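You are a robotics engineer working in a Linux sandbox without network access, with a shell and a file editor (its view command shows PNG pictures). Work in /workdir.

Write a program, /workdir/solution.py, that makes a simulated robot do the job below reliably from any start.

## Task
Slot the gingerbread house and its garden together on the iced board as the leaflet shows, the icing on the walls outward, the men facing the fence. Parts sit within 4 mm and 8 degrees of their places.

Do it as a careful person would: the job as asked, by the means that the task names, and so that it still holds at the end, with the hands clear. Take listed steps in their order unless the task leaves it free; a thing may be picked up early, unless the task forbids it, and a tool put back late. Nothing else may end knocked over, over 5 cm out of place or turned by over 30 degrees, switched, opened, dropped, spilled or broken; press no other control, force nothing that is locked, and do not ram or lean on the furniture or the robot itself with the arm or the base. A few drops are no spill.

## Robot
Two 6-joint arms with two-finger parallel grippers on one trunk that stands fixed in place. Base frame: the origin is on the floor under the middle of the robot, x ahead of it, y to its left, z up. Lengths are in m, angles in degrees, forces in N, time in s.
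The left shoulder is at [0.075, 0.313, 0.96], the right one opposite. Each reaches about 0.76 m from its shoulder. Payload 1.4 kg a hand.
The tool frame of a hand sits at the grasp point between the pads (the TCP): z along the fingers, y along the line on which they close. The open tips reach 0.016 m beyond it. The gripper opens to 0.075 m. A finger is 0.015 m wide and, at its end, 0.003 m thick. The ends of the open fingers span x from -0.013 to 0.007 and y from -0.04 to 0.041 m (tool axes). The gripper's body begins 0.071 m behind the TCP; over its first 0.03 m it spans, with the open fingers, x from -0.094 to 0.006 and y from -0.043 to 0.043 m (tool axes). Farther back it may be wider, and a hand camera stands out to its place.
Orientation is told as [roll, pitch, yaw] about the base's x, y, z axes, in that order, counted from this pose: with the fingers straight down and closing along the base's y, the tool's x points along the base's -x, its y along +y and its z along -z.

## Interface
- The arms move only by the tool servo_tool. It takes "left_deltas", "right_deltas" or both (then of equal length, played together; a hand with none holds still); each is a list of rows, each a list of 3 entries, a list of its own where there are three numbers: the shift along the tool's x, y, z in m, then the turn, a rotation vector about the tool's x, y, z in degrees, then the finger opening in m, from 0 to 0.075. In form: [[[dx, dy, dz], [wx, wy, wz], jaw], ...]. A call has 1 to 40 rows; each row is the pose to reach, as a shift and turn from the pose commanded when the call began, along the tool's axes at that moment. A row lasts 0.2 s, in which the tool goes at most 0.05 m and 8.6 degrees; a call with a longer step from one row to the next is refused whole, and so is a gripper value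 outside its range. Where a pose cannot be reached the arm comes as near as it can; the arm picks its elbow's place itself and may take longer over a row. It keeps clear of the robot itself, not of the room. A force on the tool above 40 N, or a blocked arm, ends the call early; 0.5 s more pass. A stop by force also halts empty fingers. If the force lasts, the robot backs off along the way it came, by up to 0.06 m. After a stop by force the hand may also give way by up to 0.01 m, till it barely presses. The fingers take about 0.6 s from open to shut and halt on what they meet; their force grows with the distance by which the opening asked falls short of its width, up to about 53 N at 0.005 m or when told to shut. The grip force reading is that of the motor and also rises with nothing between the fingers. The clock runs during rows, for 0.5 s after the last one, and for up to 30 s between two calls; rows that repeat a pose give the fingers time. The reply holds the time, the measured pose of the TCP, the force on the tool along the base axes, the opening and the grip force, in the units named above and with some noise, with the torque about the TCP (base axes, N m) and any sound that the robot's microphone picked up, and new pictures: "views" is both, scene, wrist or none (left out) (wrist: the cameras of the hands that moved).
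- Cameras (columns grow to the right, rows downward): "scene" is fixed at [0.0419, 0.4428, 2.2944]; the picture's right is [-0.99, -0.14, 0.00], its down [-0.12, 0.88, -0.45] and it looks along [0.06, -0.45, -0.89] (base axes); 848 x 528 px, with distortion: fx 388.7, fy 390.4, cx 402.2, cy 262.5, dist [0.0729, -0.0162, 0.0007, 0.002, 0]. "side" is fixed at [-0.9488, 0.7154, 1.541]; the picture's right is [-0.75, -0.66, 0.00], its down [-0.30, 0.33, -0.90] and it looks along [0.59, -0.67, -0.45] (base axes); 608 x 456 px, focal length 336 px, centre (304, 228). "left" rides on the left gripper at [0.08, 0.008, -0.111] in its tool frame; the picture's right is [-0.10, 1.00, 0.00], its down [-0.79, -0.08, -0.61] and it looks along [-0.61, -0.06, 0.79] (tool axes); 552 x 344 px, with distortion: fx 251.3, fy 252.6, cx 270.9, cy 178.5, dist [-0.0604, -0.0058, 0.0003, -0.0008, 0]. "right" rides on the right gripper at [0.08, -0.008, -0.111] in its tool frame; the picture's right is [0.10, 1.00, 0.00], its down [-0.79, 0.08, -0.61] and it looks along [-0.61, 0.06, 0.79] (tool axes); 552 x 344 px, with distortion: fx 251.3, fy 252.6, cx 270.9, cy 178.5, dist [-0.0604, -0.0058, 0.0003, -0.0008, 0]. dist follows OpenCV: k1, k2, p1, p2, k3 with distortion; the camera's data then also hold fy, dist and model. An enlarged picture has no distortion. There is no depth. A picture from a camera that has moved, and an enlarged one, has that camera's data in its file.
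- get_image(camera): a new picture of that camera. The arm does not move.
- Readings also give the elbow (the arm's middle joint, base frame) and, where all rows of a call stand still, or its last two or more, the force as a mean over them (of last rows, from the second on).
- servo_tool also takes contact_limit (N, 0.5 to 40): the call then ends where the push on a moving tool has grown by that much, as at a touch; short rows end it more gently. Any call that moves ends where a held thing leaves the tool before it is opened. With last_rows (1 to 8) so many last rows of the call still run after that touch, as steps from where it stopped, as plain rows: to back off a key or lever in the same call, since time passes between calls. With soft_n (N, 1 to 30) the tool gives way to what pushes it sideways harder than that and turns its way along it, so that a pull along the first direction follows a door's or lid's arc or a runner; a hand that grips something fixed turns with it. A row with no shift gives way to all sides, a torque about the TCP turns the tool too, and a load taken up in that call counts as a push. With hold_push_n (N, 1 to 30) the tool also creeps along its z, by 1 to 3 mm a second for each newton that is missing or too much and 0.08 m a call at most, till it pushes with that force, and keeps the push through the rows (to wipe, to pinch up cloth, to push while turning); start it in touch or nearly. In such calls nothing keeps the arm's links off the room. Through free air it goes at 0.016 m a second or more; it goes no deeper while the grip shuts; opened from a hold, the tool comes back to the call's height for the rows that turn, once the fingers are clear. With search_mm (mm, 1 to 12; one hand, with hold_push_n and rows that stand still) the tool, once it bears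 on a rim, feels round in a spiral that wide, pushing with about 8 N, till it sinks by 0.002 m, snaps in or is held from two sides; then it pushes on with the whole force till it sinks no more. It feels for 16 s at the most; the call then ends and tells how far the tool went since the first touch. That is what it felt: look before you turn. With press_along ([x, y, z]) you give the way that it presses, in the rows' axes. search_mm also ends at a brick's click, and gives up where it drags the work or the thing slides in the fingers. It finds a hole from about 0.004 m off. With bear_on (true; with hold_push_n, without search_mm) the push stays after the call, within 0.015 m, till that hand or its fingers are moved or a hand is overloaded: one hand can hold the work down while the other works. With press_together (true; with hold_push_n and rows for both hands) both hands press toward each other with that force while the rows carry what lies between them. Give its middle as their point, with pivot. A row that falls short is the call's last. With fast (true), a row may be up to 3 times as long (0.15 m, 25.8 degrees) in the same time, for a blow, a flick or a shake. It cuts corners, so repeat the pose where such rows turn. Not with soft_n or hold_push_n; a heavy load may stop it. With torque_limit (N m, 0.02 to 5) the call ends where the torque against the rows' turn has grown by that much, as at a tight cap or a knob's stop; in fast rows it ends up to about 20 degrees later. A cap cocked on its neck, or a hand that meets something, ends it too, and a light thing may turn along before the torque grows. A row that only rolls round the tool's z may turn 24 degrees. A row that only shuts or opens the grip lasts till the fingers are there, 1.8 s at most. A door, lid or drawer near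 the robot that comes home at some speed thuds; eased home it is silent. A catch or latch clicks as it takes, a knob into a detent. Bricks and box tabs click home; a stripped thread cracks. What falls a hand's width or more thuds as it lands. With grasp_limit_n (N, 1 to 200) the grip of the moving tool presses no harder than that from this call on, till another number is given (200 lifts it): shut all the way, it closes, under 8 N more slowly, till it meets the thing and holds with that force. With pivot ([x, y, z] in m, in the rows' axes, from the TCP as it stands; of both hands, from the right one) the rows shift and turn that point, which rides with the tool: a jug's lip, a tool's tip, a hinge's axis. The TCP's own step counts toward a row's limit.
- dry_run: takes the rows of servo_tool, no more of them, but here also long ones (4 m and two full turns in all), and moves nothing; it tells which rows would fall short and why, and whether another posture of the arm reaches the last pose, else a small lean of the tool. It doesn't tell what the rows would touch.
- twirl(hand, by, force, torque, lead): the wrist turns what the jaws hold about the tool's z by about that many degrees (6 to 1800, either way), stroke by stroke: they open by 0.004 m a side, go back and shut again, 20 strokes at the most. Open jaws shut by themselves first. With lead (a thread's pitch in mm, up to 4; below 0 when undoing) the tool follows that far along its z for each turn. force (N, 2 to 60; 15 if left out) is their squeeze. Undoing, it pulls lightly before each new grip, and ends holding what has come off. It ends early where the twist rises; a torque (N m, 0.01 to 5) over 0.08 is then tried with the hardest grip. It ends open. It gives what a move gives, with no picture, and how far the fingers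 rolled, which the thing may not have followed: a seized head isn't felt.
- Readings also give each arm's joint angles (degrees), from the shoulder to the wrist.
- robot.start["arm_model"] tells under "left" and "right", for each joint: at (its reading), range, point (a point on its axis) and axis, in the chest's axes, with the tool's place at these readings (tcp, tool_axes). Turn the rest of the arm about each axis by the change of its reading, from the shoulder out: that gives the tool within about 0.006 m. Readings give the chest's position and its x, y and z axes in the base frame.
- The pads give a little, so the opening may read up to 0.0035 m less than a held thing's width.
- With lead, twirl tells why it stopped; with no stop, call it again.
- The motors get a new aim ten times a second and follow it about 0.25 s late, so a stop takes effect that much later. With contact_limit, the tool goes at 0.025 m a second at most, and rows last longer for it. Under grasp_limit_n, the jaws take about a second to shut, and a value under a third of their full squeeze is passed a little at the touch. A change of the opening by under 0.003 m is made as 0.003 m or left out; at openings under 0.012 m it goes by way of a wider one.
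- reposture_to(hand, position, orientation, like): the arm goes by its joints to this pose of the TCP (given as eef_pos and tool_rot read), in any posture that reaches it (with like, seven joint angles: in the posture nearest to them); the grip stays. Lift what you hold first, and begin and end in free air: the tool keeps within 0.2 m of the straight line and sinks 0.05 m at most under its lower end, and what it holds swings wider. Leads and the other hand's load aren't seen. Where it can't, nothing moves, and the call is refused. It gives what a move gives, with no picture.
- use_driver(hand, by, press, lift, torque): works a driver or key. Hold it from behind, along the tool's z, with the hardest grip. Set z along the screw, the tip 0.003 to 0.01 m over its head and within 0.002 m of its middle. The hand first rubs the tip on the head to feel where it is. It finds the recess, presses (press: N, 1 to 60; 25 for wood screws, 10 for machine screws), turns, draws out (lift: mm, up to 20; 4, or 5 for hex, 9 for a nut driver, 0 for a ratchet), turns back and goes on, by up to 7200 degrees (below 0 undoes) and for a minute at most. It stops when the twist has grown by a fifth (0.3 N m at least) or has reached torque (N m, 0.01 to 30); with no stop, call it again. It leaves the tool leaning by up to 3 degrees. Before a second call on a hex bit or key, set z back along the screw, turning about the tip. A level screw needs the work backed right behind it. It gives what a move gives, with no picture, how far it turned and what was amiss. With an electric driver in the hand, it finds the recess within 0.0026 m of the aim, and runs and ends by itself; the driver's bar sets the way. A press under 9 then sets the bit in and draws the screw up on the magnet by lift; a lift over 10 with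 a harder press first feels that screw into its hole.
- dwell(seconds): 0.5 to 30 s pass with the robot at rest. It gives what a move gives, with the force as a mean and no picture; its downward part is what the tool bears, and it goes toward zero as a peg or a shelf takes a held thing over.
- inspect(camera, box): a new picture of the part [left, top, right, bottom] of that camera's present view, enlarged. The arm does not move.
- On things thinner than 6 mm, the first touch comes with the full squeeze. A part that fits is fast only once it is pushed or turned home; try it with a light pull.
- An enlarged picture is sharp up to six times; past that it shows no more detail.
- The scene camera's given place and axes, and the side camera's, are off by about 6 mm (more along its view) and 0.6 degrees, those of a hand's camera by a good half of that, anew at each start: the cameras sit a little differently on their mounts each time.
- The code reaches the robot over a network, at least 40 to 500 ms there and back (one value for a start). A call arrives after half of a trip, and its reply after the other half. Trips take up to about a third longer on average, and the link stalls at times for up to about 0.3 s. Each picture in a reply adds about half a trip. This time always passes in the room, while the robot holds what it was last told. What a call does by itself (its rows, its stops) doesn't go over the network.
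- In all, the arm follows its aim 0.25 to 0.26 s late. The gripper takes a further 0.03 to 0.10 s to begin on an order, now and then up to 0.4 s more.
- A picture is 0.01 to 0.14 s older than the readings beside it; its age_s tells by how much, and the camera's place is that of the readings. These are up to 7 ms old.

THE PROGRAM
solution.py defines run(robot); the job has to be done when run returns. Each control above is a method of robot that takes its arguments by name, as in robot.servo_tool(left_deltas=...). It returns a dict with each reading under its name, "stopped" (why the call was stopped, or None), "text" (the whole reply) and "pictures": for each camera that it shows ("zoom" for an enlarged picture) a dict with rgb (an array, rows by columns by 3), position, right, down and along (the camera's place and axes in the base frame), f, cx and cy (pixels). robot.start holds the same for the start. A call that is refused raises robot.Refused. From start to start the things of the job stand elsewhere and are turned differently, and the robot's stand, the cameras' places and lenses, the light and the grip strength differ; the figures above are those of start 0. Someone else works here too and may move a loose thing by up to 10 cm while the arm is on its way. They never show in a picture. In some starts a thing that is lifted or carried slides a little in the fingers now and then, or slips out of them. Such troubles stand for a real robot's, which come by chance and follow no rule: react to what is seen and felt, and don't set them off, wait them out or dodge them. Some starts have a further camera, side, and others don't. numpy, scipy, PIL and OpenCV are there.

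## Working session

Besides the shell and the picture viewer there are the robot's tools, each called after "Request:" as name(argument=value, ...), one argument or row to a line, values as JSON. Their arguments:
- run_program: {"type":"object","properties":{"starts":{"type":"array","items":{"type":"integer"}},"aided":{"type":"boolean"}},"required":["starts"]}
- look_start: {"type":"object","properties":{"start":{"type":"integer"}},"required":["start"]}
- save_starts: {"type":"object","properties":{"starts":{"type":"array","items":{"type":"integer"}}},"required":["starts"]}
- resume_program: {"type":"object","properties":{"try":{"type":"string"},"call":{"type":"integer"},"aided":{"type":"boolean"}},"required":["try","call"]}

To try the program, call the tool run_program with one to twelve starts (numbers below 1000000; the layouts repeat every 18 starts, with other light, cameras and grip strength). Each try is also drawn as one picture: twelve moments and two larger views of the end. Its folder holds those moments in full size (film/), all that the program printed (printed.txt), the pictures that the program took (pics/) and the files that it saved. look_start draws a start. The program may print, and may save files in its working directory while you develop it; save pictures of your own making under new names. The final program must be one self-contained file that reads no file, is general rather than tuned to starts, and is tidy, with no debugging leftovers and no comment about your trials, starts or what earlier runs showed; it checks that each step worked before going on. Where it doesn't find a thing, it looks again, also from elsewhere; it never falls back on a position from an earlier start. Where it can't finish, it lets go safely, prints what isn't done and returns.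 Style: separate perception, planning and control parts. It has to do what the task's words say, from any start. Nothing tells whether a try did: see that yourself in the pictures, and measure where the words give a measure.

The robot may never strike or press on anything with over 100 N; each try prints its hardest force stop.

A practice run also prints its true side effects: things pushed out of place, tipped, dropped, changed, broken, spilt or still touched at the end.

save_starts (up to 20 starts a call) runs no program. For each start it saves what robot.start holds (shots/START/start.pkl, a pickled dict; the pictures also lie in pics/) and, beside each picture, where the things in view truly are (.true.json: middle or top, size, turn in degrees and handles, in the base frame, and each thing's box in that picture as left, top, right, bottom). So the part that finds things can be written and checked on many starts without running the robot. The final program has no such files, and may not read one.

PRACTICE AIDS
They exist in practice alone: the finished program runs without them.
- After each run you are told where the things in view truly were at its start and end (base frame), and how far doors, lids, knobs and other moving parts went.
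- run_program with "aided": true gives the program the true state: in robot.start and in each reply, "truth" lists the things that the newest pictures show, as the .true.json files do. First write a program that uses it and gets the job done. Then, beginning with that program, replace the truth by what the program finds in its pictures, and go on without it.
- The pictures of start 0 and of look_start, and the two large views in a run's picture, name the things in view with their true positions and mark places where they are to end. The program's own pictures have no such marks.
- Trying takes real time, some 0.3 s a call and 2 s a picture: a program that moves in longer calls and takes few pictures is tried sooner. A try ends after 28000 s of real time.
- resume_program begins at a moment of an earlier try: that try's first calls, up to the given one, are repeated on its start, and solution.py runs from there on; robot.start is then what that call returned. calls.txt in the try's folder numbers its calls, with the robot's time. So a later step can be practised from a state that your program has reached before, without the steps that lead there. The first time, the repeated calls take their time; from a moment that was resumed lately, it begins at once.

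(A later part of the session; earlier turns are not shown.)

```bash
cd /workdir && cat src/d_world.py
```

```text
class Estimator:
    """Kalman filter over the arms' joint offsets, the table's height, and the places of the board and the racks."""

    ARM_NOISE = spread(1.3, 0.25)

    def __init__(self, arms, slabs):
        self.arms, self.slabs = arms, slabs
        self.rows = {arm: slice(1 + 6 * k, 7 + 6 * k) for k, arm in enumerate(arms)}
        self.rows.update({slab: slice(13 + 3 * k, 16 + 3 * k) for k, slab in enumerate(slabs)})
        self.state = np.r_[TABLE_HEIGHT, np.zeros(12 + 3 * len(slabs))]
        self.covariance = np.diag(np.r_[0.015, np.full(12, 3 * DEG), np.zeros(3 * len(slabs))] ** 2)

    @property
    def table(self):
        return self.state[0]

    def _slab_pose(self, state, slab):
        x, y, yaw = state[self.rows[slab]]
        return pose(x, y, state[0] + slab.height, yaw)

    def _expect(self, state, arm, slab):
        """The tool's pose in the slab's frame, and its slopes by the state."""
        poses = [inverse(self._slab_pose(trial, slab)) @ tool_pose(arm.side, arm.links + trial[self.rows[arm]])
                 for trial in np.vstack([state, state + 1e-5 * np.eye(len(state))])]
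        return poses[0], np.array([gap(poses[0], T) for T in poses[1:]]).T / 1e-5

    def doubt(self, arm, slab):
        """Six standard deviations of the tool's pose relative to the slab."""
        slopes = self._expect(self.state, arm, slab)[1]
        return np.sqrt(np.diag(slopes @ self.covariance @ slopes.T) + self.ARM_NOISE ** 2)

    def loosen(self, slab, shift, turn):
        """The slab is about where its body is now, but may have moved by so much more."""
        rows = self.rows[slab]
        self.state[rows] = *slab.local[:2, 3], yaw_of(slab.local)
        self.covariance[rows, rows] += np.diag([shift, shift, turn]) ** 2

    def update(self, arm, slab, covariance):
        """Take in the tool's pose relative to the slab, as a picture has just shown it."""
        seen = inverse(slab.world) @ arm.tool.world
        noise = covariance + np.diag(self.ARM_NOISE ** 2)
        state = self.state
        for number in range(4):
            expected, slopes = self._expect(state, arm, slab)
            surprise = gap(expected, seen) + slopes @ (state - self.state)
            weight = np.linalg.inv(slopes @ self.covariance @ slopes.T + noise)
            if number == 0 and surprise @ weight @ surprise > 22:
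                self.loosen(slab, 0.03, 0.2)
                state = self.state
                continue
            gain = self.covariance @ slopes.T @ weight
            state = self.state + gain @ surprise
        self.state, self.covariance = state, self.covariance - gain @ slopes @ self.covariance
        for each in self.slabs:
            each.local = self._slab_pose(state, each)
        for each in self.arms:
            each.offsets = state[self.rows[each]]
            each.reckon()
        arm.correct(slab.world @ seen)


class World:
    """What the robot knows of the things on the table."""

    def __init__(self, arms):
        self.arms = arms
        self.board = Slab("board", BOARD, 24, BOARD_HANDLES)
        self.racks = {hand: Slab(hand + " rack", RACKS[hand], 17, np.multiply(RACK_HANDLES, [side, 1, 1, 1]))
                      for hand, side in SIDES.items()}
        self.slabs = [self.board, *self.racks.values()]
        self.cradle = Body("cradle", CRADLE, None, self.racks["right"])
        self.parts = kit_parts()
        for part in self.parts:
            if part.seat is not None:
                part.parent, part.local = self.racks[part.hand], part.home
        self.estimator = Estimator(list(arms.values()), self.slabs)
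        self.front, self.back, self.unseen = 0.3, 0.62, 0.15

    @property
    def table(self):
        return self.estimator.table

    def other(self, arm):
        return next(each for each in self.arms.values() if each is not arm)

    def holder(self, part):
        return next((arm for arm in self.arms.values() if arm.load is part), None)

    def note_extent(self):
        """All things are found: the table is free between the fronts and the backs of the slabs, and a bit beyond."""
        for slab in self.slabs:
            slab.lay_at = slab.world
        along = np.concatenate([apply(slab.world, slab.shape.sparse)[:, 0] for slab in self.slabs])
        self.front = min(apply(rack.world, rack.shape.sparse)[:, 0].min() for rack in self.racks.values())
        self.back, self.unseen = along.max() + 0.07, 0

    def scene(self):
        return [body for body in self.slabs + self.parts if body.found] + [arm.tool for arm in self.arms.values()]

    def group(self, slab):
        """The slab and the parts that sit in it."""
        return [slab, *(part for part in self.parts if part.parent is slab and part.seat is not None)]

    def support(self, point):
        """The slab under a point, or None."""
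        return next((slab for slab in self.slabs if slab.found and slab.covers(point)), None)

    def nearest_slab(self, point):
        return min((slab for slab in self.slabs if slab.found),
                   key=lambda slab: slab.shape.distance(apply(inverse(slab.world), [point]))[0])

    def floor(self, point):
        slab = self.support(point)
        return self.table + (slab.height if slab else 0)

    def over_floor(self, eye, point, height):
        """The place on the line from an eye through a point that is so high above what lies under it."""
        for slab in (*self.slabs, None):
            level = self.table + (slab.height if slab else 0) + height
            place = eye + (point - eye) * (level - eye[2]) / (point[2] - eye[2])
            if slab is None or self.support(place) is slab:
                return place

    def front_of(self, hand):
        """The middle of the front of a hand's rack, where the loose parts belong."""
        return apply(self.racks[hand].world, np.array([45 * SIDES[hand], -170, 0]) * MM)

    def at_home(self, part):
        return any(near(T, part.world, 8, 10) for T in self.racks[part.hand].world @ part.home @ part.kind.turns)

    def lose(self, part):
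        """All that is known of a part now is where it was last."""
        if self.holder(part) is not None:
            self.holder(part).load = None
        part.hang_on(None)
        part.found, part.seat, part.lost_at = False, None, part.middle

    def upon(self, part):
        """The parts on the board that have to come off before this one can."""
        return [other for other in self.parts if other.fitted and part in other.covers]

    def neighbour(self, part):
        """The nearest part that is within a hand's width of this one and that nothing lies on, or None."""
        points = apply(part.world, part.shape.sparse)
        gaps = {other: other.shape.distance(apply(inverse(other.world), points)).min()
                for other in self.others(part) if not self.upon(other)}
        return min((other for other in gaps if gaps[other] < 0.05), key=gaps.get, default=None)

    def others(self, part):
        """The parts, other than this one, whose places are known."""
        return [other for other in self.parts if other.found and other is not part]


# Shares of an outline that lie on edges in a picture, and the least share of a biscuit's front that is iced.
SURE, CLEAR, LIKELY, DOUBTFUL = 0.8, 0.73, 0.58, 0.4
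ICING_SHARE = 0.04


class Eyes:
    """Takes pictures with the hands' cameras and brings the world up to date with them."""

    def __init__(self, robot, world):
        self.robot, self.world = robot, world
        self.balance = {arm: np.ones(3) for arm in world.arms.values()}
        self.latest = {}

    def picture(self, arm):
        reply = self.robot.get_image(camera=arm.name)
        self.latest[arm] = self._develop(arm, reply["pictures"][arm.name])
        return self.latest[arm]

    def enlarged(self, arm, points):
        """An enlarged picture of the part of the view that holds the points."""
        whole = self.latest[arm]
        size, pixels = np.array([whole.width, whole.height]), whole.project(points)
        pixels = np.clip(pixels, 0, size)
        half = size * np.clip(((np.ptp(pixels, axis=0) + 30) / size).max(), 0.22, 0.6) / 2
        centre = np.clip((pixels.min(0) + pixels.max(0)) / 2, half, size - half)
        reply = self.robot.inspect(camera=arm.name, box=[int(v) for v in (*(centre - half), *(centre + half))])
        return self._develop(arm, reply["pictures"]["zoom"])

    def _develop(self, arm, data):
        picture = Picture(data, arm.camera, self.balance[arm])
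        picture.block(arm.tool, arm.opening)
        return picture

    def calibrate(self, arm):
        """Find how the camera sits on the hand from the open fingers in the first picture."""
        picture = self.latest[arm] = Picture(self.robot.start["pictures"][arm.name], arm.camera)
        fingers = [Body("finger", FINGERS[side], pose(y=side * arm.opening / 2), arm.tool) for side in (-1, 1)]
        free = {arm.camera: spread((2.2, 2.2, 5), 0.2)}
        picture.block(arm.tool, None)
        start = Search(picture, arm.tool, fingers, fingers).refine(free, (3, 1.5))
        Fit([picture], fingers, free, fingers, start, reaches=(5, 3, 2, 2)).adopt()
        picture.block(arm.tool, arm.opening)

    def balance_on_board(self, arm):
        """Take the board's icing in the latest picture for white."""
        picture, grid = self.latest[arm], box_points((-0.1, -0.07, 0), (0.1, 0.07, 0), 0.01)
        pixels = picture.project(apply(self.world.board.world, grid))
        white = np.median(picture.sample(picture.rgb, pixels[picture.shows(pixels)][None])[0], axis=0)
        self.balance[arm] = self.balance[arm] * white.mean() / white

    def _fit_slab(self, arm, slab, doubt, sizes):
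        """Fit the hand's pose to a slab and to what sits in it, after a rough search at these sizes."""
        picture, bodies = self.latest[arm], self.world.group(slab)
        scene, free = list({*self.world.scene(), *bodies}), {arm.tool: doubt}
        start = Search(picture, slab, bodies, scene, 240).refine(free, sizes) if sizes else ()
        start = Fit([picture], bodies, free, scene, start, reaches=(8, 5)).poses
        free |= {part: part.kind.play / (1 if part.fitted else 2) for part in bodies[1:]}
        fit = Fit([picture], bodies, free, scene, start, reaches=(4, 3, 2, 2))
        fit.score = (fit.quality() + fit.quality(slab)) / 2
        return fit

    def _accept(self, arm, slab, fit):
        fit.adopt(arm.tool)
        self.world.estimator.update(arm, slab, fit.covariance[:6, :6])
        for body in self.world.group(slab):
            body.found = True

    def track(self, arm, slab):
        """Find a slab in the latest picture: near where it was, or else where it may have been moved to.
        Returns whether it is there."""
        doubt, fits = self.world.estimator.doubt(arm, slab), []
        for factor, sizes in ((2, ()), (2, (6, 3)), (4, (12, 6, 3))):
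            fits.append(self._fit_slab(arm, slab, factor * doubt, sizes))
            if fits[-1].score > SURE:
                break
        fit = best_of(fits)
        if fit.score < SURE and self.find(arm, slab, 0.135, 36 * DEG, fit.score + 0.1):
            return True
        if fit.score > LIKELY:
            self._accept(arm, slab, fit)
        return fit.score > LIKELY

    def find(self, arm, slab, reach, turn, least=0.0):
        """Search the latest picture for a slab, so far from where it is thought to be and turned by so much."""
        before, bodies, fits = slab.local, self.world.group(slab), {}
        turns = np.arange(-turn, turn + 1e-6, 12 * DEG)
        for _, slab.local in Search(self.latest[arm], slab, bodies, bodies).scan(reach, turns, 15 * MM, 6):
            if len(fits) < 4 or best_of(fits).score < SURE:
                fits[self._fit_slab(arm, slab, spread(20, 4), (12, 6, 3))] = slab.local
        fit = best_of(fits)
        if fit is None or fit.score < max(least, CLEAR):
            slab.local = before
            return False
        slab.local = fits[fit]
        self.world.estimator.loosen(slab, 0.1, 0.5)
        self._accept(arm, slab, fit)
        return True

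    def locate(self, arm, slab):
        self.picture(arm)
        return self.track(arm, slab)

    def _fit_lying(self, pictures, part, about, sizes):
        """Fit a part that lies about near a pose: at rest on the floor there, or aslant. Returns (score, pose)."""
        picture, frame, middle = pictures[0], Body("frame"), apply(about, part.shape.middle)
        stand_in = Body(part.name, part.shape, None, frame)
        scene = [stand_in, *(body for body in self.world.scene() if body is not part)]
        rest = max(part.kind.resting, key=lambda T: T[2, :3] @ about[2, :3])
        height, yaw = apply(rest, part.shape.middle)[2], yaw_of(about @ inverse(rest))
        level = pose(*self.world.over_floor(picture.eye, middle, height) - height * UP, yaw)
        found = []
        for frame.local, start, free, bonus, search in (
                (level, level @ rest, spread((10, 10, 1), (0.3, 0.3, 10)), 0.07, True),
                (pose(*middle, yaw), about, spread(9, (8, 8, 10)), 0, True),
                (pose(*middle, yaw), about, spread(6, 6), 0, False)):
            stand_in.local = inverse(frame.local) @ start
            rough = Search(picture, frame, [stand_in], scene).refine({frame: free}, sizes) if search else ()
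            fit = Fit(pictures, [stand_in], {frame: free}, scene, rough)
            T = fit.poses[frame] @ stand_in.local
            points = apply(T, part.shape.sparse)
            shown = max((each.shows(each.project(points)) & ~each.hides(points, scene[1:])).mean() for each in pictures)
            found.append(((fit.score + bonus) * rising(shown, 0.1, 0.4), T))
            if found[0][0] > 0.97:
                break
        return highest(found)

    def find_loose(self, arm, part, centre, reach):
        """Search the latest picture for a part that lies about. Returns whether it is there."""
        picture, frame, found = self.latest[arm].without(self.world.others(part)), Body("frame"), []
        for stance in part.kind.stances:
            stand_in, rough = Body(part.name, part.shape, stance, frame), []
            for bearing in range(0, 360, 60):
                frame.local = pose(*centre[:2], self.world.floor(centre), bearing * DEG)
                search = Search(picture, frame, [stand_in], [stand_in])
                rough += search.scan(reach, np.arange(-25, 26, 10) * DEG, 7 * MM, 2)
            found += [self._fit_lying([picture], part, T @ stance, (6, 3)) for _, T in ranked(rough)[:5]]
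            if found and highest(found)[0] > SURE:
                break
        distinct = []
        for score, T in ranked(found):
            if score > DOUBTFUL and not any(near(T, each, 10, 15) for each in distinct):
                distinct.append(T)
        return self.refit_loose(arm, part, distinct[:3])

    def refit_loose(self, arm, part, poses, earlier=()):
        """Find a part that lies about near one of some poses, from the latest picture, an enlarged one and earlier
        ones. Returns whether it is there."""
        found = [(0,)]
        for T in poses:
            picture = self.enlarged(arm, apply(T, part.shape.sparse))
            found.append((*self._fit_lying([picture, self.latest[arm], *earlier], part, T, (9, 6, 3)), picture))
            if found[-1][0] > 0.96:
                break
        if highest(found)[0] < LIKELY:
            return False
        _, T, picture = highest(found)
        part.parent, part.local, part.found, part.seat = None, T, True, None
        part.hang_on(self.world.support(part.middle))
        if part.kind.one_sided and self._turned_round(picture, part):
            part.local = part.local @ pose(yaw=np.pi)
        return True

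    def _turned_round(self, picture, part):
        """Whether a picture shows icing on what is taken for the back of a part, or none on its front."""
        facing = unit(apply(inverse(part.world), picture.eye) - part.shape.middle)[1]
        points = box_points(*part.shape.box * [1, 0, 1], MM)
        points = points[part.shape.distance(points) < -0.003] + [0, np.sign(facing) * THICK * MM / 2, 0]
        points = apply(part.world, points)
        pixels = picture.project(points)
        shown = picture.shows(pixels) & ~picture.hides(points, self.world.others(part))
        if abs(facing) < 0.4 or shown.mean() < 0.75:
            return False
        iced = (picture.sample(picture.share(GINGER), pixels[None, shown]) < 0.5).mean() > ICING_SHARE
        return iced == (facing > 0)

    def refit_held(self, arm, part):
        """Look at a part that the other hand holds, and correct by that where this hand is."""
        picture, scene, free = self.picture(arm), self.world.scene(), {arm.tool: spread(4, 1)}
        start = Search(picture, part, [part], scene).refine(free, (5, 3))
        fit = best_of(Fit([picture], [part], free, scene, each) for each in ((), start))
        if fit.score > LIKELY:
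            arm.correct(fit.poses[arm.tool])

    def _fit_seated(self, pictures, part, free, stances):
        """The best fit of a part in its seat: from where it was, or else from one of some poses near the seat."""
        scene = self.world.scene()
        fits = [Fit(pictures, [part], {part: free}, scene, expected={part: part.seat}, reaches=(5, 3, 2, 2))]
        fits[0].score += 0.03
        for T in stances if fits[0].score < 0.9 else ():
            fits.append(Fit(pictures, [part], {part: free}, scene, {part: part.seat @ T}, {part: part.seat @ T},
                            (5, 3, 2, 2)))
        return best_of(fits)

    def refit_seated(self, arm, part):
        """Refine the pose of a part in its seat from the latest picture. Returns whether it is there."""
        fit = Fit([self.latest[arm]], [part], {part: part.kind.play}, self.world.scene())
        if fit.score > DOUBTFUL:
            fit.adopt()
        return fit.score > DOUBTFUL

    def examine(self, arm, part):
        """Look closely at a part in its seat, where it may also lean or stand too high. Returns how well it is seen."""
        kind, pictures = part.kind, [self.latest[arm], self.enlarged(arm, apply(part.world, part.shape.sparse))]
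        free = np.hypot(kind.play, spread((1, 1, 2), 1.5) * (kind.play > 0))
        fit = self._fit_seated(pictures, part, free, [np.eye(4), *kind.leanings(), *kind.hangings()])
        if fit.score > DOUBTFUL:
            fit.adopt()
        return fit.score

    def confirm(self, arm, part):
        """Whether the latest picture leaves no doubt that a part sits well."""
        before = part.local
        if self.examine(arm, part) > CLEAR and part.sits():
            return True
        part.local = before
        return False

    def align(self, arm, watcher, part, slab):
        """Find a slab and how the held part sits in the fingers, from its own hand and from the other one.
        Returns whether the slab is there."""
        viewers = [each for each in (watcher, arm) if each is not None]
        located = {each: inverse(slab.world) @ each.tool.world for each in viewers if self.locate(each, slab)}
        if not located:
            return False
        for each, T in located.items():
            each.correct(slab.world @ T)
        pictures, scene = [self.latest[each] for each in viewers], self.world.scene()
        slip = spread((0.3, 0.7, 0.3), (0.8, 0.3, 0.8))
        if watcher is not None:
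            pictures.insert(0, self.enlarged(watcher, apply(part.world, part.shape.sparse)))
            slip = arm.pinch.slip
        fits = [Fit(pictures, [part], {arm.hold: slip}, scene)]
        fits[0].score += 0.05
        for factor, sizes in ((1, (5, 3)), (2.5, (9, 5, 3))) if watcher is not None else ():
            if best_of(fits).score < SURE:
                start = Search(pictures[0], arm.hold, [part], scene).refine({arm.hold: factor * slip}, sizes)
                fits.append(Fit(pictures, [part], {arm.hold: slip}, scene, start))
        seen, group = best_of(fits), self.world.group(slab)
        trusted = seen.score > DOUBTFUL
        for support in (each for each in part.rests_on if each in group):
            fit = self._fit_seated(pictures, support, support.kind.play, [np.eye(4), *support.kind.leanings(1)])
            if fit.score > DOUBTFUL:
                fit.adopt()
        free = {each.tool: self.world.estimator.doubt(each, slab) for each in viewers}
        free |= {arm.hold: slip * trusted} | {each: each.kind.play for each in group[1:]}
        fit = Fit(pictures, [part, *group] if trusted else group, free, scene, seen.poses if trusted else (),
                  reaches=(3, 2))
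        fit.adopt(arm.hold, *(each for each in part.rests_on if each in group and fit.quality(each) > DOUBTFUL))
        for each in viewers:
            each.correct(fit.poses[each.tool])
        return True
```

```bash
cd /workdir && cat src/e_planning.py
```

```text
# ======================================================================================
# Planning
# ======================================================================================

# The room that a travelling hand keeps, and how much farther than usual it backs off from the other hand.
TRAVEL_ROOM, PASSING = 0.025, 0.03
MEETING_TURN = 60 * DEG
BERTHS = {GRIPPER: 0.04, TRUNK.shape: 0.012}
# The arms reach every slot of a rack at this x or nearer, and of the board when it lies about like this.
# Racks that are closer in than this y make room for it, but by no more than their leeway.
RACK_X, RACK_Y, RACK_LEEWAY = 0.5, {"left": 0.29, "right": -0.33}, 0.038
BOARD_X, BOARD_Y, BOARD_YAW = 0.368, -0.05, -72 * DEG

# An arm's hold on a part: `pose` is that of the tool in the part's frame, `opening` that of the fingers before it.
Grip = collections.namedtuple("Grip", "score arm pinch pose opening")


def best_first(scores, work_out):
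    """The best of some options, each of which scores at most so much. `work_out(number)` gives an option as a tuple
    that begins with its true score, or None if it will not do."""
    best = None
    for number in np.argsort(-scores):
        if scores[number] <= (best[0] if best else -np.inf):
            break
        best = highest([best, work_out(number)])
    return best


def farther(way, by):
    return way + by * unit(way)


def sway(points):
    """By how much more a tilt of the hand swings points on it than it does the finger tips."""
    return np.clip(1 - points[:, 2] / 0.025, 1, 4)


class Planner:
    """Chooses grips, viewpoints and routes that the arms can reach and that keep clear of everything."""

    def __init__(self, world):
        self.world, self.random = world, np.random.default_rng(0)
        self.hands = [arm.tool for arm in world.arms.values()]

    def room(self, points, skip=(), more=()):
        """How far each point is from the nearest thing, the table or the back of the work area; 4 cm at most."""
        world, flat = self.world, points.reshape(-1, 3)
        height = flat[:, 2] - world.table
        room = np.minimum(height - world.unseen, world.back + height / 4 - flat[:, 0]).clip(max=0.04)
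        for body in [*world.scene(), world.cradle, TRUNK, *more]:
            if body not in skip:
                local, (low, high) = apply(inverse(body.world), flat), body.shape.box
                outside, berth = np.maximum(low - local, local - high), BERTHS.get(body.shape, 0)
                near = np.flatnonzero((outside < room[:, None] + berth).all(1))
                if len(near):
                    distance = outside[near].max(1) if isinstance(body, Slab) else body.shape.distance(local[near])
                    room[near] = np.minimum(room[near], distance - berth)
        return room.reshape(points.shape[:-1])

    def ease(self, poses, points, skip, least=0.0):
        """The least room, beyond `least`, that points on the tool have at these poses, for how much they sway."""
        return ((self.room(apply(poses, points), [*skip, *self.hands]) - least) / sway(points)).min()

    def _clear(self, T, opening, lift, skip, least):
        """The ease that a hand has at a pose and on its way from there along `lift`."""
        return self.ease(shifted(np.array([T] * 3), np.outer([0, 0.4, 1], lift)), gripper_points(opening), skip, least)

    @staticmethod
    def _reach(arm, poses, lift):
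        """The arm's margin at poses of the tool and on its way from them along `lift`."""
        return np.minimum(arm.margin(arm.solve(poses)), arm.margin(arm.solve(shifted(poses, lift))))

    def free_arms(self, first):
        return sorted((arm for arm in self.world.arms.values() if arm.load is None), key=lambda arm: arm.name != first)

    # ---- taking a part and putting it in ----

    def _placing(self, arm, part, grips, goals, least):
        """For each goal and each grip, what it costs to get the part there; infinite where the margin is too small."""
        places = goals[:, None] @ grips
        margin = self._reach(arm, places, goals[0, :3, 2] * part.kind.rise)
        travel = np.abs(arm.solve(places) - arm.solve(part.world @ grips)).sum(-1)
        upright = goals[:, None, :3, 2] @ goals[0, :3, 2]
        return np.where(margin > least, np.maximum(16 - margin, 0) + 0.5 * travel + 30 * (1 - upright), np.inf)

    def choose_goal(self, arm, part, grip, goals, leeway=0):
        """Of the goals for a part in this grip, the best that the arm reaches: (score, number), or None."""
        pinch, rise = part.kind.pinch, goals[0, :3, 2] * part.kind.rise
        scores = -self._placing(arm, part, grip[None], goals, 2 - leeway)[:, 0]

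        def work_out(number):
            room = self._clear(goals[number] @ grip, pinch.openings[-1], rise, [part], pinch.room - 2 * leeway * MM)
            return (scores[number] - 1200 * max(0.005 - room, 0), number) if room > 0 else None
        return best_first(scores, work_out)

    def widest(self, part, pinch, T, least):
        """The widest opening with which the fingers have room at a pose and on their way to it, or None."""
        lift = part.world[:3, :3] @ pinch.clear
        if self._clear(T, pinch.width, lift, [part], least) > 0:
            return next((each for each in pinch.openings if self._clear(T, each, lift, [part], least) > 0), None)

    def choose_grip(self, arm, part, pinch, sequel, costs=0):
        """The best grip of a pinch for taking a part, or None. `sequel(pose)` tells what a grip costs later on, as a
        tuple that begins with a score of -costs at most, or None if the grip leads nowhere."""
        picks = part.world @ pinch.grips
        margin = np.minimum(arm.margin(arm.solve(picks)), self._reach(arm, picks, part.world[:3, :3] @ pinch.clear) + 3)
        scores = np.where((margin > 2) & (picks[:, 2, 2] < 0.2), np.minimum(margin, 16) - pinch.costs, -np.inf)

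        def work_out(number):
            opening = self.widest(part, pinch, picks[number], pinch.room)
            later = opening and sequel(pinch.grips[number])
            return later and Grip(scores[number] + later[0], arm, pinch, pinch.grips[number], opening)
        return best_first(scores - costs, work_out)

    def placing_grip(self, arm, part, goals):
        pinch = part.kind.pinch
        return self.choose_grip(arm, part, pinch, lambda grip: self.choose_goal(arm, part, grip, goals),
                                self._placing(arm, part, pinch.grips, goals, 2).min(0))

    def direct_grip(self, part, goals):
        """A grip that takes a part and also puts it at one of the goals, by its own hand if that can. Or None."""
        return next(filter(None, (self.placing_grip(arm, part, goals) for arm in self.free_arms(part.hand))), None)

    def any_grip(self, part, goals=None):
        """A grip that takes a part, or None. With goals, one from which it can be brought into a grip for them."""
        def sequel(arm, pinch, grip):
            if part.lies or goals is None:
                return (0,)
            takings = next(self._takings(part, Grip(0, arm, pinch, grip, None), goals), None)
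            return takings and takings[0]
        return highest(self.choose_grip(arm, part, pinch, functools.partial(sequel, arm, pinch))
                       for arm in self.free_arms(part.hand) for pinch in part.kind.pinches)

    # ---- changing the grip ----

    @staticmethod
    def _between_hands(A, first, B, second, axes=np.eye(3)):
        """The ease between two open hands at these poses in their pinches, as one or the other comes or goes."""
        points, tree = gripper_points(first.openings[0]), gripper_tree(second.openings[0])
        ways = farther(first.clear, PASSING), -farther(second.clear, PASSING)
        poses = shifted(np.array([A] * 5), np.vstack([np.zeros(3), *ways, *np.divide(ways, 3)]) @ axes.T)
        distance, nearest = tree.query(apply(inverse(B) @ poses, points), distance_upper_bound=0.06)
        return (distance / np.maximum(sway(points), sway(tree.data).take(nearest, mode="clip"))).min()

    def _takings(self, part, given, goals):
        """The grips in which the other hand can take a part from a given grip, as a ranked list for each pinch.
        First come those for putting it in at one of the goals. Then, if the giving hand can do that, those that
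        leave it the top of the part, or else those that leave it the foot."""
        taker, (own, *others) = self.world.other(given.arm), part.kind.pinches
        if not any(self.choose_goal(given.arm, part, grip, goals) for grip in own.grips[::3]):
            others.sort(key=lambda each: -each.way[2])
        for rank, pinch in enumerate([own, *others]):
            poses, costs = pinch.grips[::2], pinch.costs[::2]
            costs = costs + (self._placing(taker, part, poses, goals, 2).min(0) / 3 if pinch is own else 4 + 4 * rank)
            eases = ((self._between_hands(given.pose, given.pinch, poses[k], pinch), k)
                     for k in np.argsort(costs)[:36] if costs[k] < np.inf)
            grips = ranked(Grip(700 * min(ease - 0.015, 0) - costs[k], taker, pinch, poses[k], pinch.openings[0])
                           for ease, k in eases if ease > 0.006)
            suits = (grip for grip in grips if pinch is not own or self.choose_goal(taker, part, grip.pose, goals))
            grips = list(itertools.islice(suits, 8))
            if grips:
                yield grips

    def _meeting(self, part, given, taken):
        """The best pose in the air between the arms for a part to go from one grip to another: (score, pose, taken)."""
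        grips, count = (given, taken), 30000
        poses = np.array([np.eye(4)] * count)
        poses[:, :3, :3] = Rotation.from_quat(self.random.standard_normal((count, 4))).as_matrix()
        poses[:, :3, 3] = self.random.uniform([0.3, -0.1, 0.16], [0.42, 0.1, 0.3], (count, 3)) + self.world.table * UP
        poses, margins = poses @ pose(*-part.shape.middle), np.full(count, 16.0)
        for _, arm, pinch, grip, _ in grips:
            reach = self._reach(arm, poses @ grip, poses[:, :3, :3] @ farther(pinch.clear, PASSING))
            usable = (reach > 8) & (np.abs(arm.solve(poses @ grip)[:, 0]) < MEETING_TURN)
            poses, margins = poses[usable], np.minimum(margins, reach)[usable]
        joints = {grip.arm: grip.arm.solve(poses @ grip.pose) for grip in grips}
        first, second = (forearm(arm.side, angles) for arm, angles in joints.items())
        apart = np.linalg.norm(first[:, :, None] - second[:, None], axis=-1).min((1, 2), initial=1)
        travel = sum(np.abs(angles - arm.joints).sum(1) for arm, angles in joints.items())
        scores = np.where(apart > 0.13, taken.score + margins - 1.5 * travel, -np.inf)
        scores[np.argsort(-scores)[60:]] = -np.inf

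        def work_out(number):
            T = poses[number]
            A, B = (tool_pose(arm.side, angles[number] - arm.offsets) for arm, angles in joints.items())
            by_motors = self._between_hands(A, given.pinch, B, taken.pinch, T[:3, :3])
            points = np.vstack([part.shape.sparse, *(apply(each.pose, gripper_points(each.opening)) for each in grips)])
            if by_motors > 0.004 and self.room(apply(T, points), [part, *self.hands]).min() > TRAVEL_ROOM:
                return scores[number] - 1000 * max(0.008 - by_motors, 0), T, taken
        return best_first(scores, work_out)

    def choose_meeting(self, giver, goals):
        """A pose of the held part in the air and the grip in which the other hand takes it there: if it can be,
        one for the goals, or one from which the part can be handed back for them."""
        part = giver.load
        given = Grip(0, giver, giver.pinch, inverse(giver.held), giver.pinch.openings[0])

        def leads_on(meeting):
            grip = meeting[2]
            return grip.pinch is part.kind.pinch or any(each.pinch is part.kind.pinch and self._meeting(part, grip, each)
                                                        for each in next(self._takings(part, grip, goals), ()))
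        for grips in self._takings(part, given, goals):
            meetings = ranked(filter(None, (self._meeting(part, given, grip) for grip in grips)))
            if meetings:
                return next(filter(leads_on, meetings), meetings[0])[1:]
        raise Setback("there is no way to hand it over")

    def choose_layover(self, arm, goals):
        """A place on the arm's rack where it can lay the held part down, to take it again for one of the goals."""
        part, rack, best = arm.load, self.world.racks[arm.name], None
        there = copy.copy(part)
        there.parent = rack
        for there.local in (shifted(placed(arm.side * x, y, 0, yaw), part.home[2, 3] * UP)
                            for y in (-160, -30, -90, -190) for x in (30, 90, -20) for yaw in range(0, 360, 30)):
            if self.room(apply(there.world, part.shape.sparse), [part, rack, *self.hands]).min() > 0.015:
                goal = self.choose_goal(arm, part, inverse(arm.held), there.world @ part.kind.turns)
                grip = goal and self.placing_grip(arm, there, goals)
                best = highest([best, grip and (goal[0] + grip.score, there.local)])
            if best and best[0] > 8:
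                break
        if best is None:
            raise Setback("there is no place to take a new grip on it")
        return best[1]

    def choose_spot(self, arm):
        """A pose of the tool that leaves the held part just over a free piece of a rack, or else of the table."""
        world, count, points = self.world, 2500, self.hand_points(arm)
        poses, (left, right) = self._tilted_poses(count), (world.front_of(hand)[1] for hand in SIDES)
        poses[:, :2, 3] = self.random.uniform([0.33, right - 0.06], [0.54, left + 0.06], (count, 2))
        floors = [world.support(T[:3, 3]) for T in poses]
        heights = 0.003 - apply(poses, points)[..., 2].min(1)
        poses[:, 2, 3] = heights + [world.floor(T[:3, 3]) for T in poses]
        costs = [0.05 if slab is None else np.inf if slab is world.board else 0 for slab in floors]
        scores = np.where(self._reach(arm, poses, UP * 0.05) > 8, -heights - costs, -np.inf)

        def work_out(number):
            room = self.room(apply(shifted(poses[number], UP * 0.03), points), [arm.load, *self.hands]).min()
            return (scores[number] - 4 * max(0.03 - room, 0), poses[number]) if room > 0.014 else None
        spot = best_first(scores, work_out)
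        if spot is None:
            raise Setback("there is no room to put it down")
        return spot[1]

    def _tilted_poses(self, count):
        """Poses of the tool at the origin, at random, with the fingers more or less down."""
        angles = self.random.uniform([-25, -60, -180], [25, 25, 180], (count, 3))
        poses = np.array([FINGERS_DOWN] * count)
        poses[:, :3, :3] = Rotation.from_euler("xyz", angles, degrees=True).as_matrix() @ FINGERS_DOWN[:3, :3]
        return poses

    def choose_slant(self, seating, attempt):
        """The slant at which a held part best enters its opening; at a later attempt the next best that will do."""
        arm, part = seating.arm, seating.part
        hand, skip = self.hand_points(arm), [part, seating.slab, *part.rests_on]

        def worth(slant):
            poses = np.array([seating.slanted(slant, part.kind.entry + up, 1.25) for up in (0, 0.012)])
            margin, room = arm.margin(arm.solve(poses)).min(), self.ease(poses, hand, skip)
            seen = np.abs(slant.ways @ arm.held[0, :3]).max(initial=0)
            return min(margin, 10) + min(2 * room / MM, 10) + 4 * seen if margin > 2 and room > 0 else margin - 30
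        options = ranked((worth(slant), slant) for slant in part.kind.slants[::-1])
        usable = [slant for value, slant in options if value > options[0][0] - 8]
        return usable[attempt % len(usable)]

    # ---- sliding the board and the racks ----

    def working_place(self, slab, slack):
        """The way to a place at which the arms reach all of a slab, or None if it lies within `slack` of that."""
        world, (x, y, z), yaw = self.world, slab.world[:3, 3], yaw_of(slab.world)
        if slab is not world.board:
            hand = next(hand for hand in SIDES if world.racks[hand] is slab)
            aside = np.clip(RACK_Y[hand], *(slab.lay_at[1, 3] + np.array([-1, 1]) * RACK_LEEWAY))
            inward, outward = max(x - RACK_X, 0), max(SIDES[hand] * (aside - y), 0)
            return [pose(x - inward, y + SIDES[hand] * outward, z, yaw)] if max(inward, outward) > slack else None
        racks = list(world.racks.values())
        middles = np.linspace(*(rack.world[:3, 3] for rack in racks), 200)
        middles[:, 0], middles[:, 2] = max(BOARD_X, world.front + 0.01), z
        free = np.min([rack.shape.distance(apply(inverse(rack.world), middles)) for rack in racks], axis=0)
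        middle = middles[np.argmax(np.minimum(free, 0.178) - 0.05 * np.abs(middles[:, 1] - BOARD_Y))]
        if np.abs([x - middle[0] - 0.005, y - middle[1], 0.3 * wrap(yaw - BOARD_YAW)]).max() < slack:
            return None
        return [pose(*middle, turn) for turn in (yaw, BOARD_YAW)]

    @staticmethod
    def stages(slab, way):
        """Poses of a slab, a short step apart, from where it lies through the poses of a way."""
        poses = [slab.world]
        for goal in way:
            start = poses[-1]
            shift, turn = goal[:3, 3] - start[:3, 3], wrap(yaw_of(goal) - yaw_of(start))
            count = 1 + int(max(np.linalg.norm(shift) / 0.015, abs(turn) / (8 * DEG)))
            poses += [pose(*(start[:3, 3] + shift * k / count), yaw_of(start) + turn * k / count)
                      for k in range(1, count + 1)]
        return np.array(poses)

    def in_the_way(self, slab, stages):
        """The loose things that sliding a slab would push, drag or set rolling."""
        things = []
        for part in self.world.parts:
            if part.found and part.seat is None and part.parent in (None, *self.world.slabs) and not self.world.at_home(part):
                rides = part.shape is ROOF and part.parent is slab and part.world[2, 2] > np.cos(4 * DEG)
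                local = apply(np.linalg.inv(stages), apply(part.world, part.shape.sparse))[..., :2]
                outside = np.maximum(slab.shape.box[0, :2] - local, local - slab.shape.box[1, :2]).max(-1)
                if outside.min() < 0.015 and not rides:
                    things.append(part)
        return things

    def choose_handle(self, slab, stages):
        """An arm, its grip on a slab, the width and opening for it, and how many of the stages it can reach."""
        options = []
        for x, y, width, tips in slab.handles:
            opening = width + (0.005 if tips < 0 else 0.02)
            if tips > 0 and self.room(apply(slab.world, np.array([[x, y, tips]])), [slab])[0] > 0:
                continue
            for heading in (0, np.pi):
                for lean in np.arange(-45, 46, 7.5) * DEG:
                    grip = pose(x, y, 0, heading) @ pose(pitch=lean) @ FINGERS_DOWN
                    grip[2, 3] = tips - apply(grip, gripper_points(opening))[:, 2].min()
                    for arm in self.free_arms("left"):
                        margins = self._reach(arm, stages @ grip, UP * 0.05)
                        count = int(np.cumprod(margins > 6).sum())
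                        if count > min(3, len(stages) - 1):
                            off_centre = np.linalg.norm([x, y] - slab.shape.box[:, :2].mean(0))
                            score = (100 * count / len(stages) + min(margins[:count].min(), 20) - 0.15 * abs(lean) / DEG
                                     - 60 * off_centre + 100 * width)
                            options.append((score, arm, grip, width, opening, count))
        for _, arm, grip, width, opening, count in ranked(options):
            riders = [body for body in self.world.scene() if body.hangs_on(slab)]
            if self._clear(stages[0] @ grip, opening, UP * 0.05, [slab], 0.002) > 0 and all(
                    self._clear(T @ grip, opening, UP * 0.05, riders, 0.004) > 0 for T in stages[:count:3]):
                return arm, grip, width, opening, count
        raise Setback(f"no hand gets a hold on the {slab.name}")

    # ---- looking and moving about ----

    def choose_showing(self, arm):
        """Joint angles at which the held part hangs clear over the front of the board and faces the other hand."""
        x, y, z = self.world.board.world[:3, 3] + [-0.05, 0.07 * arm.side, 0]
        poses = np.array([pose(x, y, z + up, -arm.side * turn * DEG, -lean * DEG) @ FINGERS_DOWN
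                          for up in (0.12, 0.15, 0.18, 0.21) for lean in (10, 25, 40) for turn in (0, 25)])
        room = self.room(apply(poses, self.hand_points(arm)), [arm.load, *self.hands]).min(1)
        return arm.solve(poses[np.argmax(np.minimum(arm.margin(arm.solve(poses)), 12) + 600 * room)])

    def choose_view(self, arm, lens, points, distance, along=UP, used=(), avoid=(), backdrop=None):
        """Joint angles from which the camera sees most of the points, from about this distance, from a new side,
        as nearly as may be along a line, and with enough of a slab as a backdrop."""
        random, count, centre = self.random, 8000, points.mean(0)
        poses = self._tilted_poses(count)
        rays = unit(random.uniform([-0.6, -0.5, 1], [0.6, 0, 1], (count, 3))) * distance
        aims = apply(arm.camera.local, rays * random.uniform(0.8, 1.2, (count, 1)))
        poses[:, :3, 3] = centre - (poses[:, :3, :3] @ aims[..., None])[..., 0]
        other = self.world.other(arm)
        poses = poses[(arm.margin(arm.solve(poses)) > 7) & (arm.side * (poses[:, 1, 3] - other.tool.world[1, 3]) > 0.07)]
        poses = poses[self.apart(arm, arm.solve(poses)) > 0.04]
        hand, skip = self.hand_points(arm), [arm.tool, arm.load]
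        poses = poses[self.room(apply(poses, hand[::12]), skip, avoid).min(1, initial=1) > TRAVEL_ROOM]
        joints, cameras = arm.solve(poses), poses @ arm.camera.local
        sight = unit(centre - cameras[:, :3, 3])

        def shown(targets):
            return lens.shows(lens.pixels(apply(np.linalg.inv(cameras), targets)), 15)
        seen = shown(points)
        score = 0.5 * np.abs(sight @ along) - 0.03 * np.abs(joints - arm.joints).sum(1) - (sight[:, 2] > -0.4)
        if backdrop is not None:
            score += 0.7 * rising(shown(apply(backdrop.world, backdrop.shape.sparse)).mean(1), 0.1, 0.6)
        for earlier in used:
            score -= 0.5 * rising(sight @ unit(centre - earlier), np.cos(25 * DEG), 1)
        blockers = [body for body in self.world.scene()
                    if body not in (arm.tool, other.load) and not isinstance(body, Slab)]
        order = np.argsort(-score - seen.mean(1))[:300]
        score = [score[k] + (seen[k] & ~hidden(cameras[k, :3, 3], points, blockers)).mean() for k in order]
        for k in order[np.argsort(score)[::-1]]:
            if self.room(apply(poses[k], hand), skip, avoid).min() > TRAVEL_ROOM:
                return joints[k]
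        raise Setback("there is no place to look from")

    def apart(self, arm, joints):
        """For an array of joint angles, about how much room there is between the arm and the other one."""
        def spine(side, joints):
            hand = apply(tool_pose(side, joints), np.array([[-44, 0, -130], [-44, 0, -80], [85, 0, -122]]) * MM)
            return np.concatenate([forearm(side, joints), hand], -2)
        other = self.world.other(arm)
        offsets = spine(arm.side, joints)[:, :, None] - spine(other.side, other.joints)
        return np.linalg.norm(offsets, axis=-1).min((1, 2), initial=1) - 0.09

    @staticmethod
    def hand_points(arm):
        """Points over the gripper and over what it holds, in the tool's frame."""
        points = gripper_points(max(arm.jaw, arm.opening))[::2]
        if arm.load is None:
            return points
        return np.vstack([points, apply(arm.held, arm.load.shape.sparse)])

    def route(self, arm, goal):
        """Joint angles, a set for each row, that lead to the goal over everything in the way."""
        ends, points = np.array([arm.joints, goal]), self.hand_points(arm)
        skip = [arm.load, arm.tool]
        poses = tool_pose(arm.side, ends)
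        at_ends = apply(poses, points)
        room_at_ends = self.room(at_ends, skip)
        inward = unit((ARM_BASE * [1, arm.side, 1] - poses[:, :3, 3]) * [1, 1, 0])

        def by_way_of(shifts):
            over = arm.within_range(joint_angles(arm.side, shifted(poses, shifts)))
            path = self._rows(arm, [ends[0], *over, ends[1]])
            along = apply(tool_pose(arm.side, np.vstack([path, (path[1:] + path[:-1]) / 2])), points)
            room = self.room(along, skip)
            wanted = (room_at_ends[:, None] + 0.3 * np.linalg.norm(along - at_ends[:, None], axis=-1)).min(0)
            off_trunk = trunk_room(arm.side, np.vstack([ends, path]) - arm.offsets)
            slack = min((room - np.minimum(wanted, TRAVEL_ROOM)).min(), off_trunk.min() - min(*off_trunk[:2], 0.015))
            return (slack, path) if room.min() > min(room_at_ends.min(), 0.004) - 0.002 else None

        detours, best = [(0, 0, 0), (4, 0, 0), (3, 5, 0), (9, 0, 0), (6, 0, 5), (12, 0, 3), (10, 0, 9)], None
        for pair in sorted(itertools.product(detours, detours), key=np.sum):
            up, back, home = np.array(pair).T[..., None] / 100
            best = highest([best, by_way_of(up * UP - back * poses[:, :3, 2] + home * inward)])
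            if best and best[0] > -0.002:
                break
        for _ in range(0 if best else 100):
            best = highest([best, by_way_of(self.random.normal(0.04 * UP, 0.06, (2, 3)))])
            if best and best[0] > -0.005:
                break
        if best is None:
            raise Setback("there is no clear way")
        return best[1]

    @staticmethod
    def _rows(arm, corners):
        rows = []
        for start, end in zip(corners, corners[1:]):
            poses = tool_pose(arm.side, np.linspace(start, end, 9))
            steps = np.array([gap(A, B) for A, B in zip(poses, poses[1:])])
            count = 8 * max(np.linalg.norm(steps[:, :3], axis=1).max() / 0.03,
                            np.linalg.norm(steps[:, 3:], axis=1).max() / (6.5 * DEG))
            rows += list(np.linspace(start, end, int(count + 0.95) + 1)[1:])
        return np.array(rows + [corners[-1]])
```

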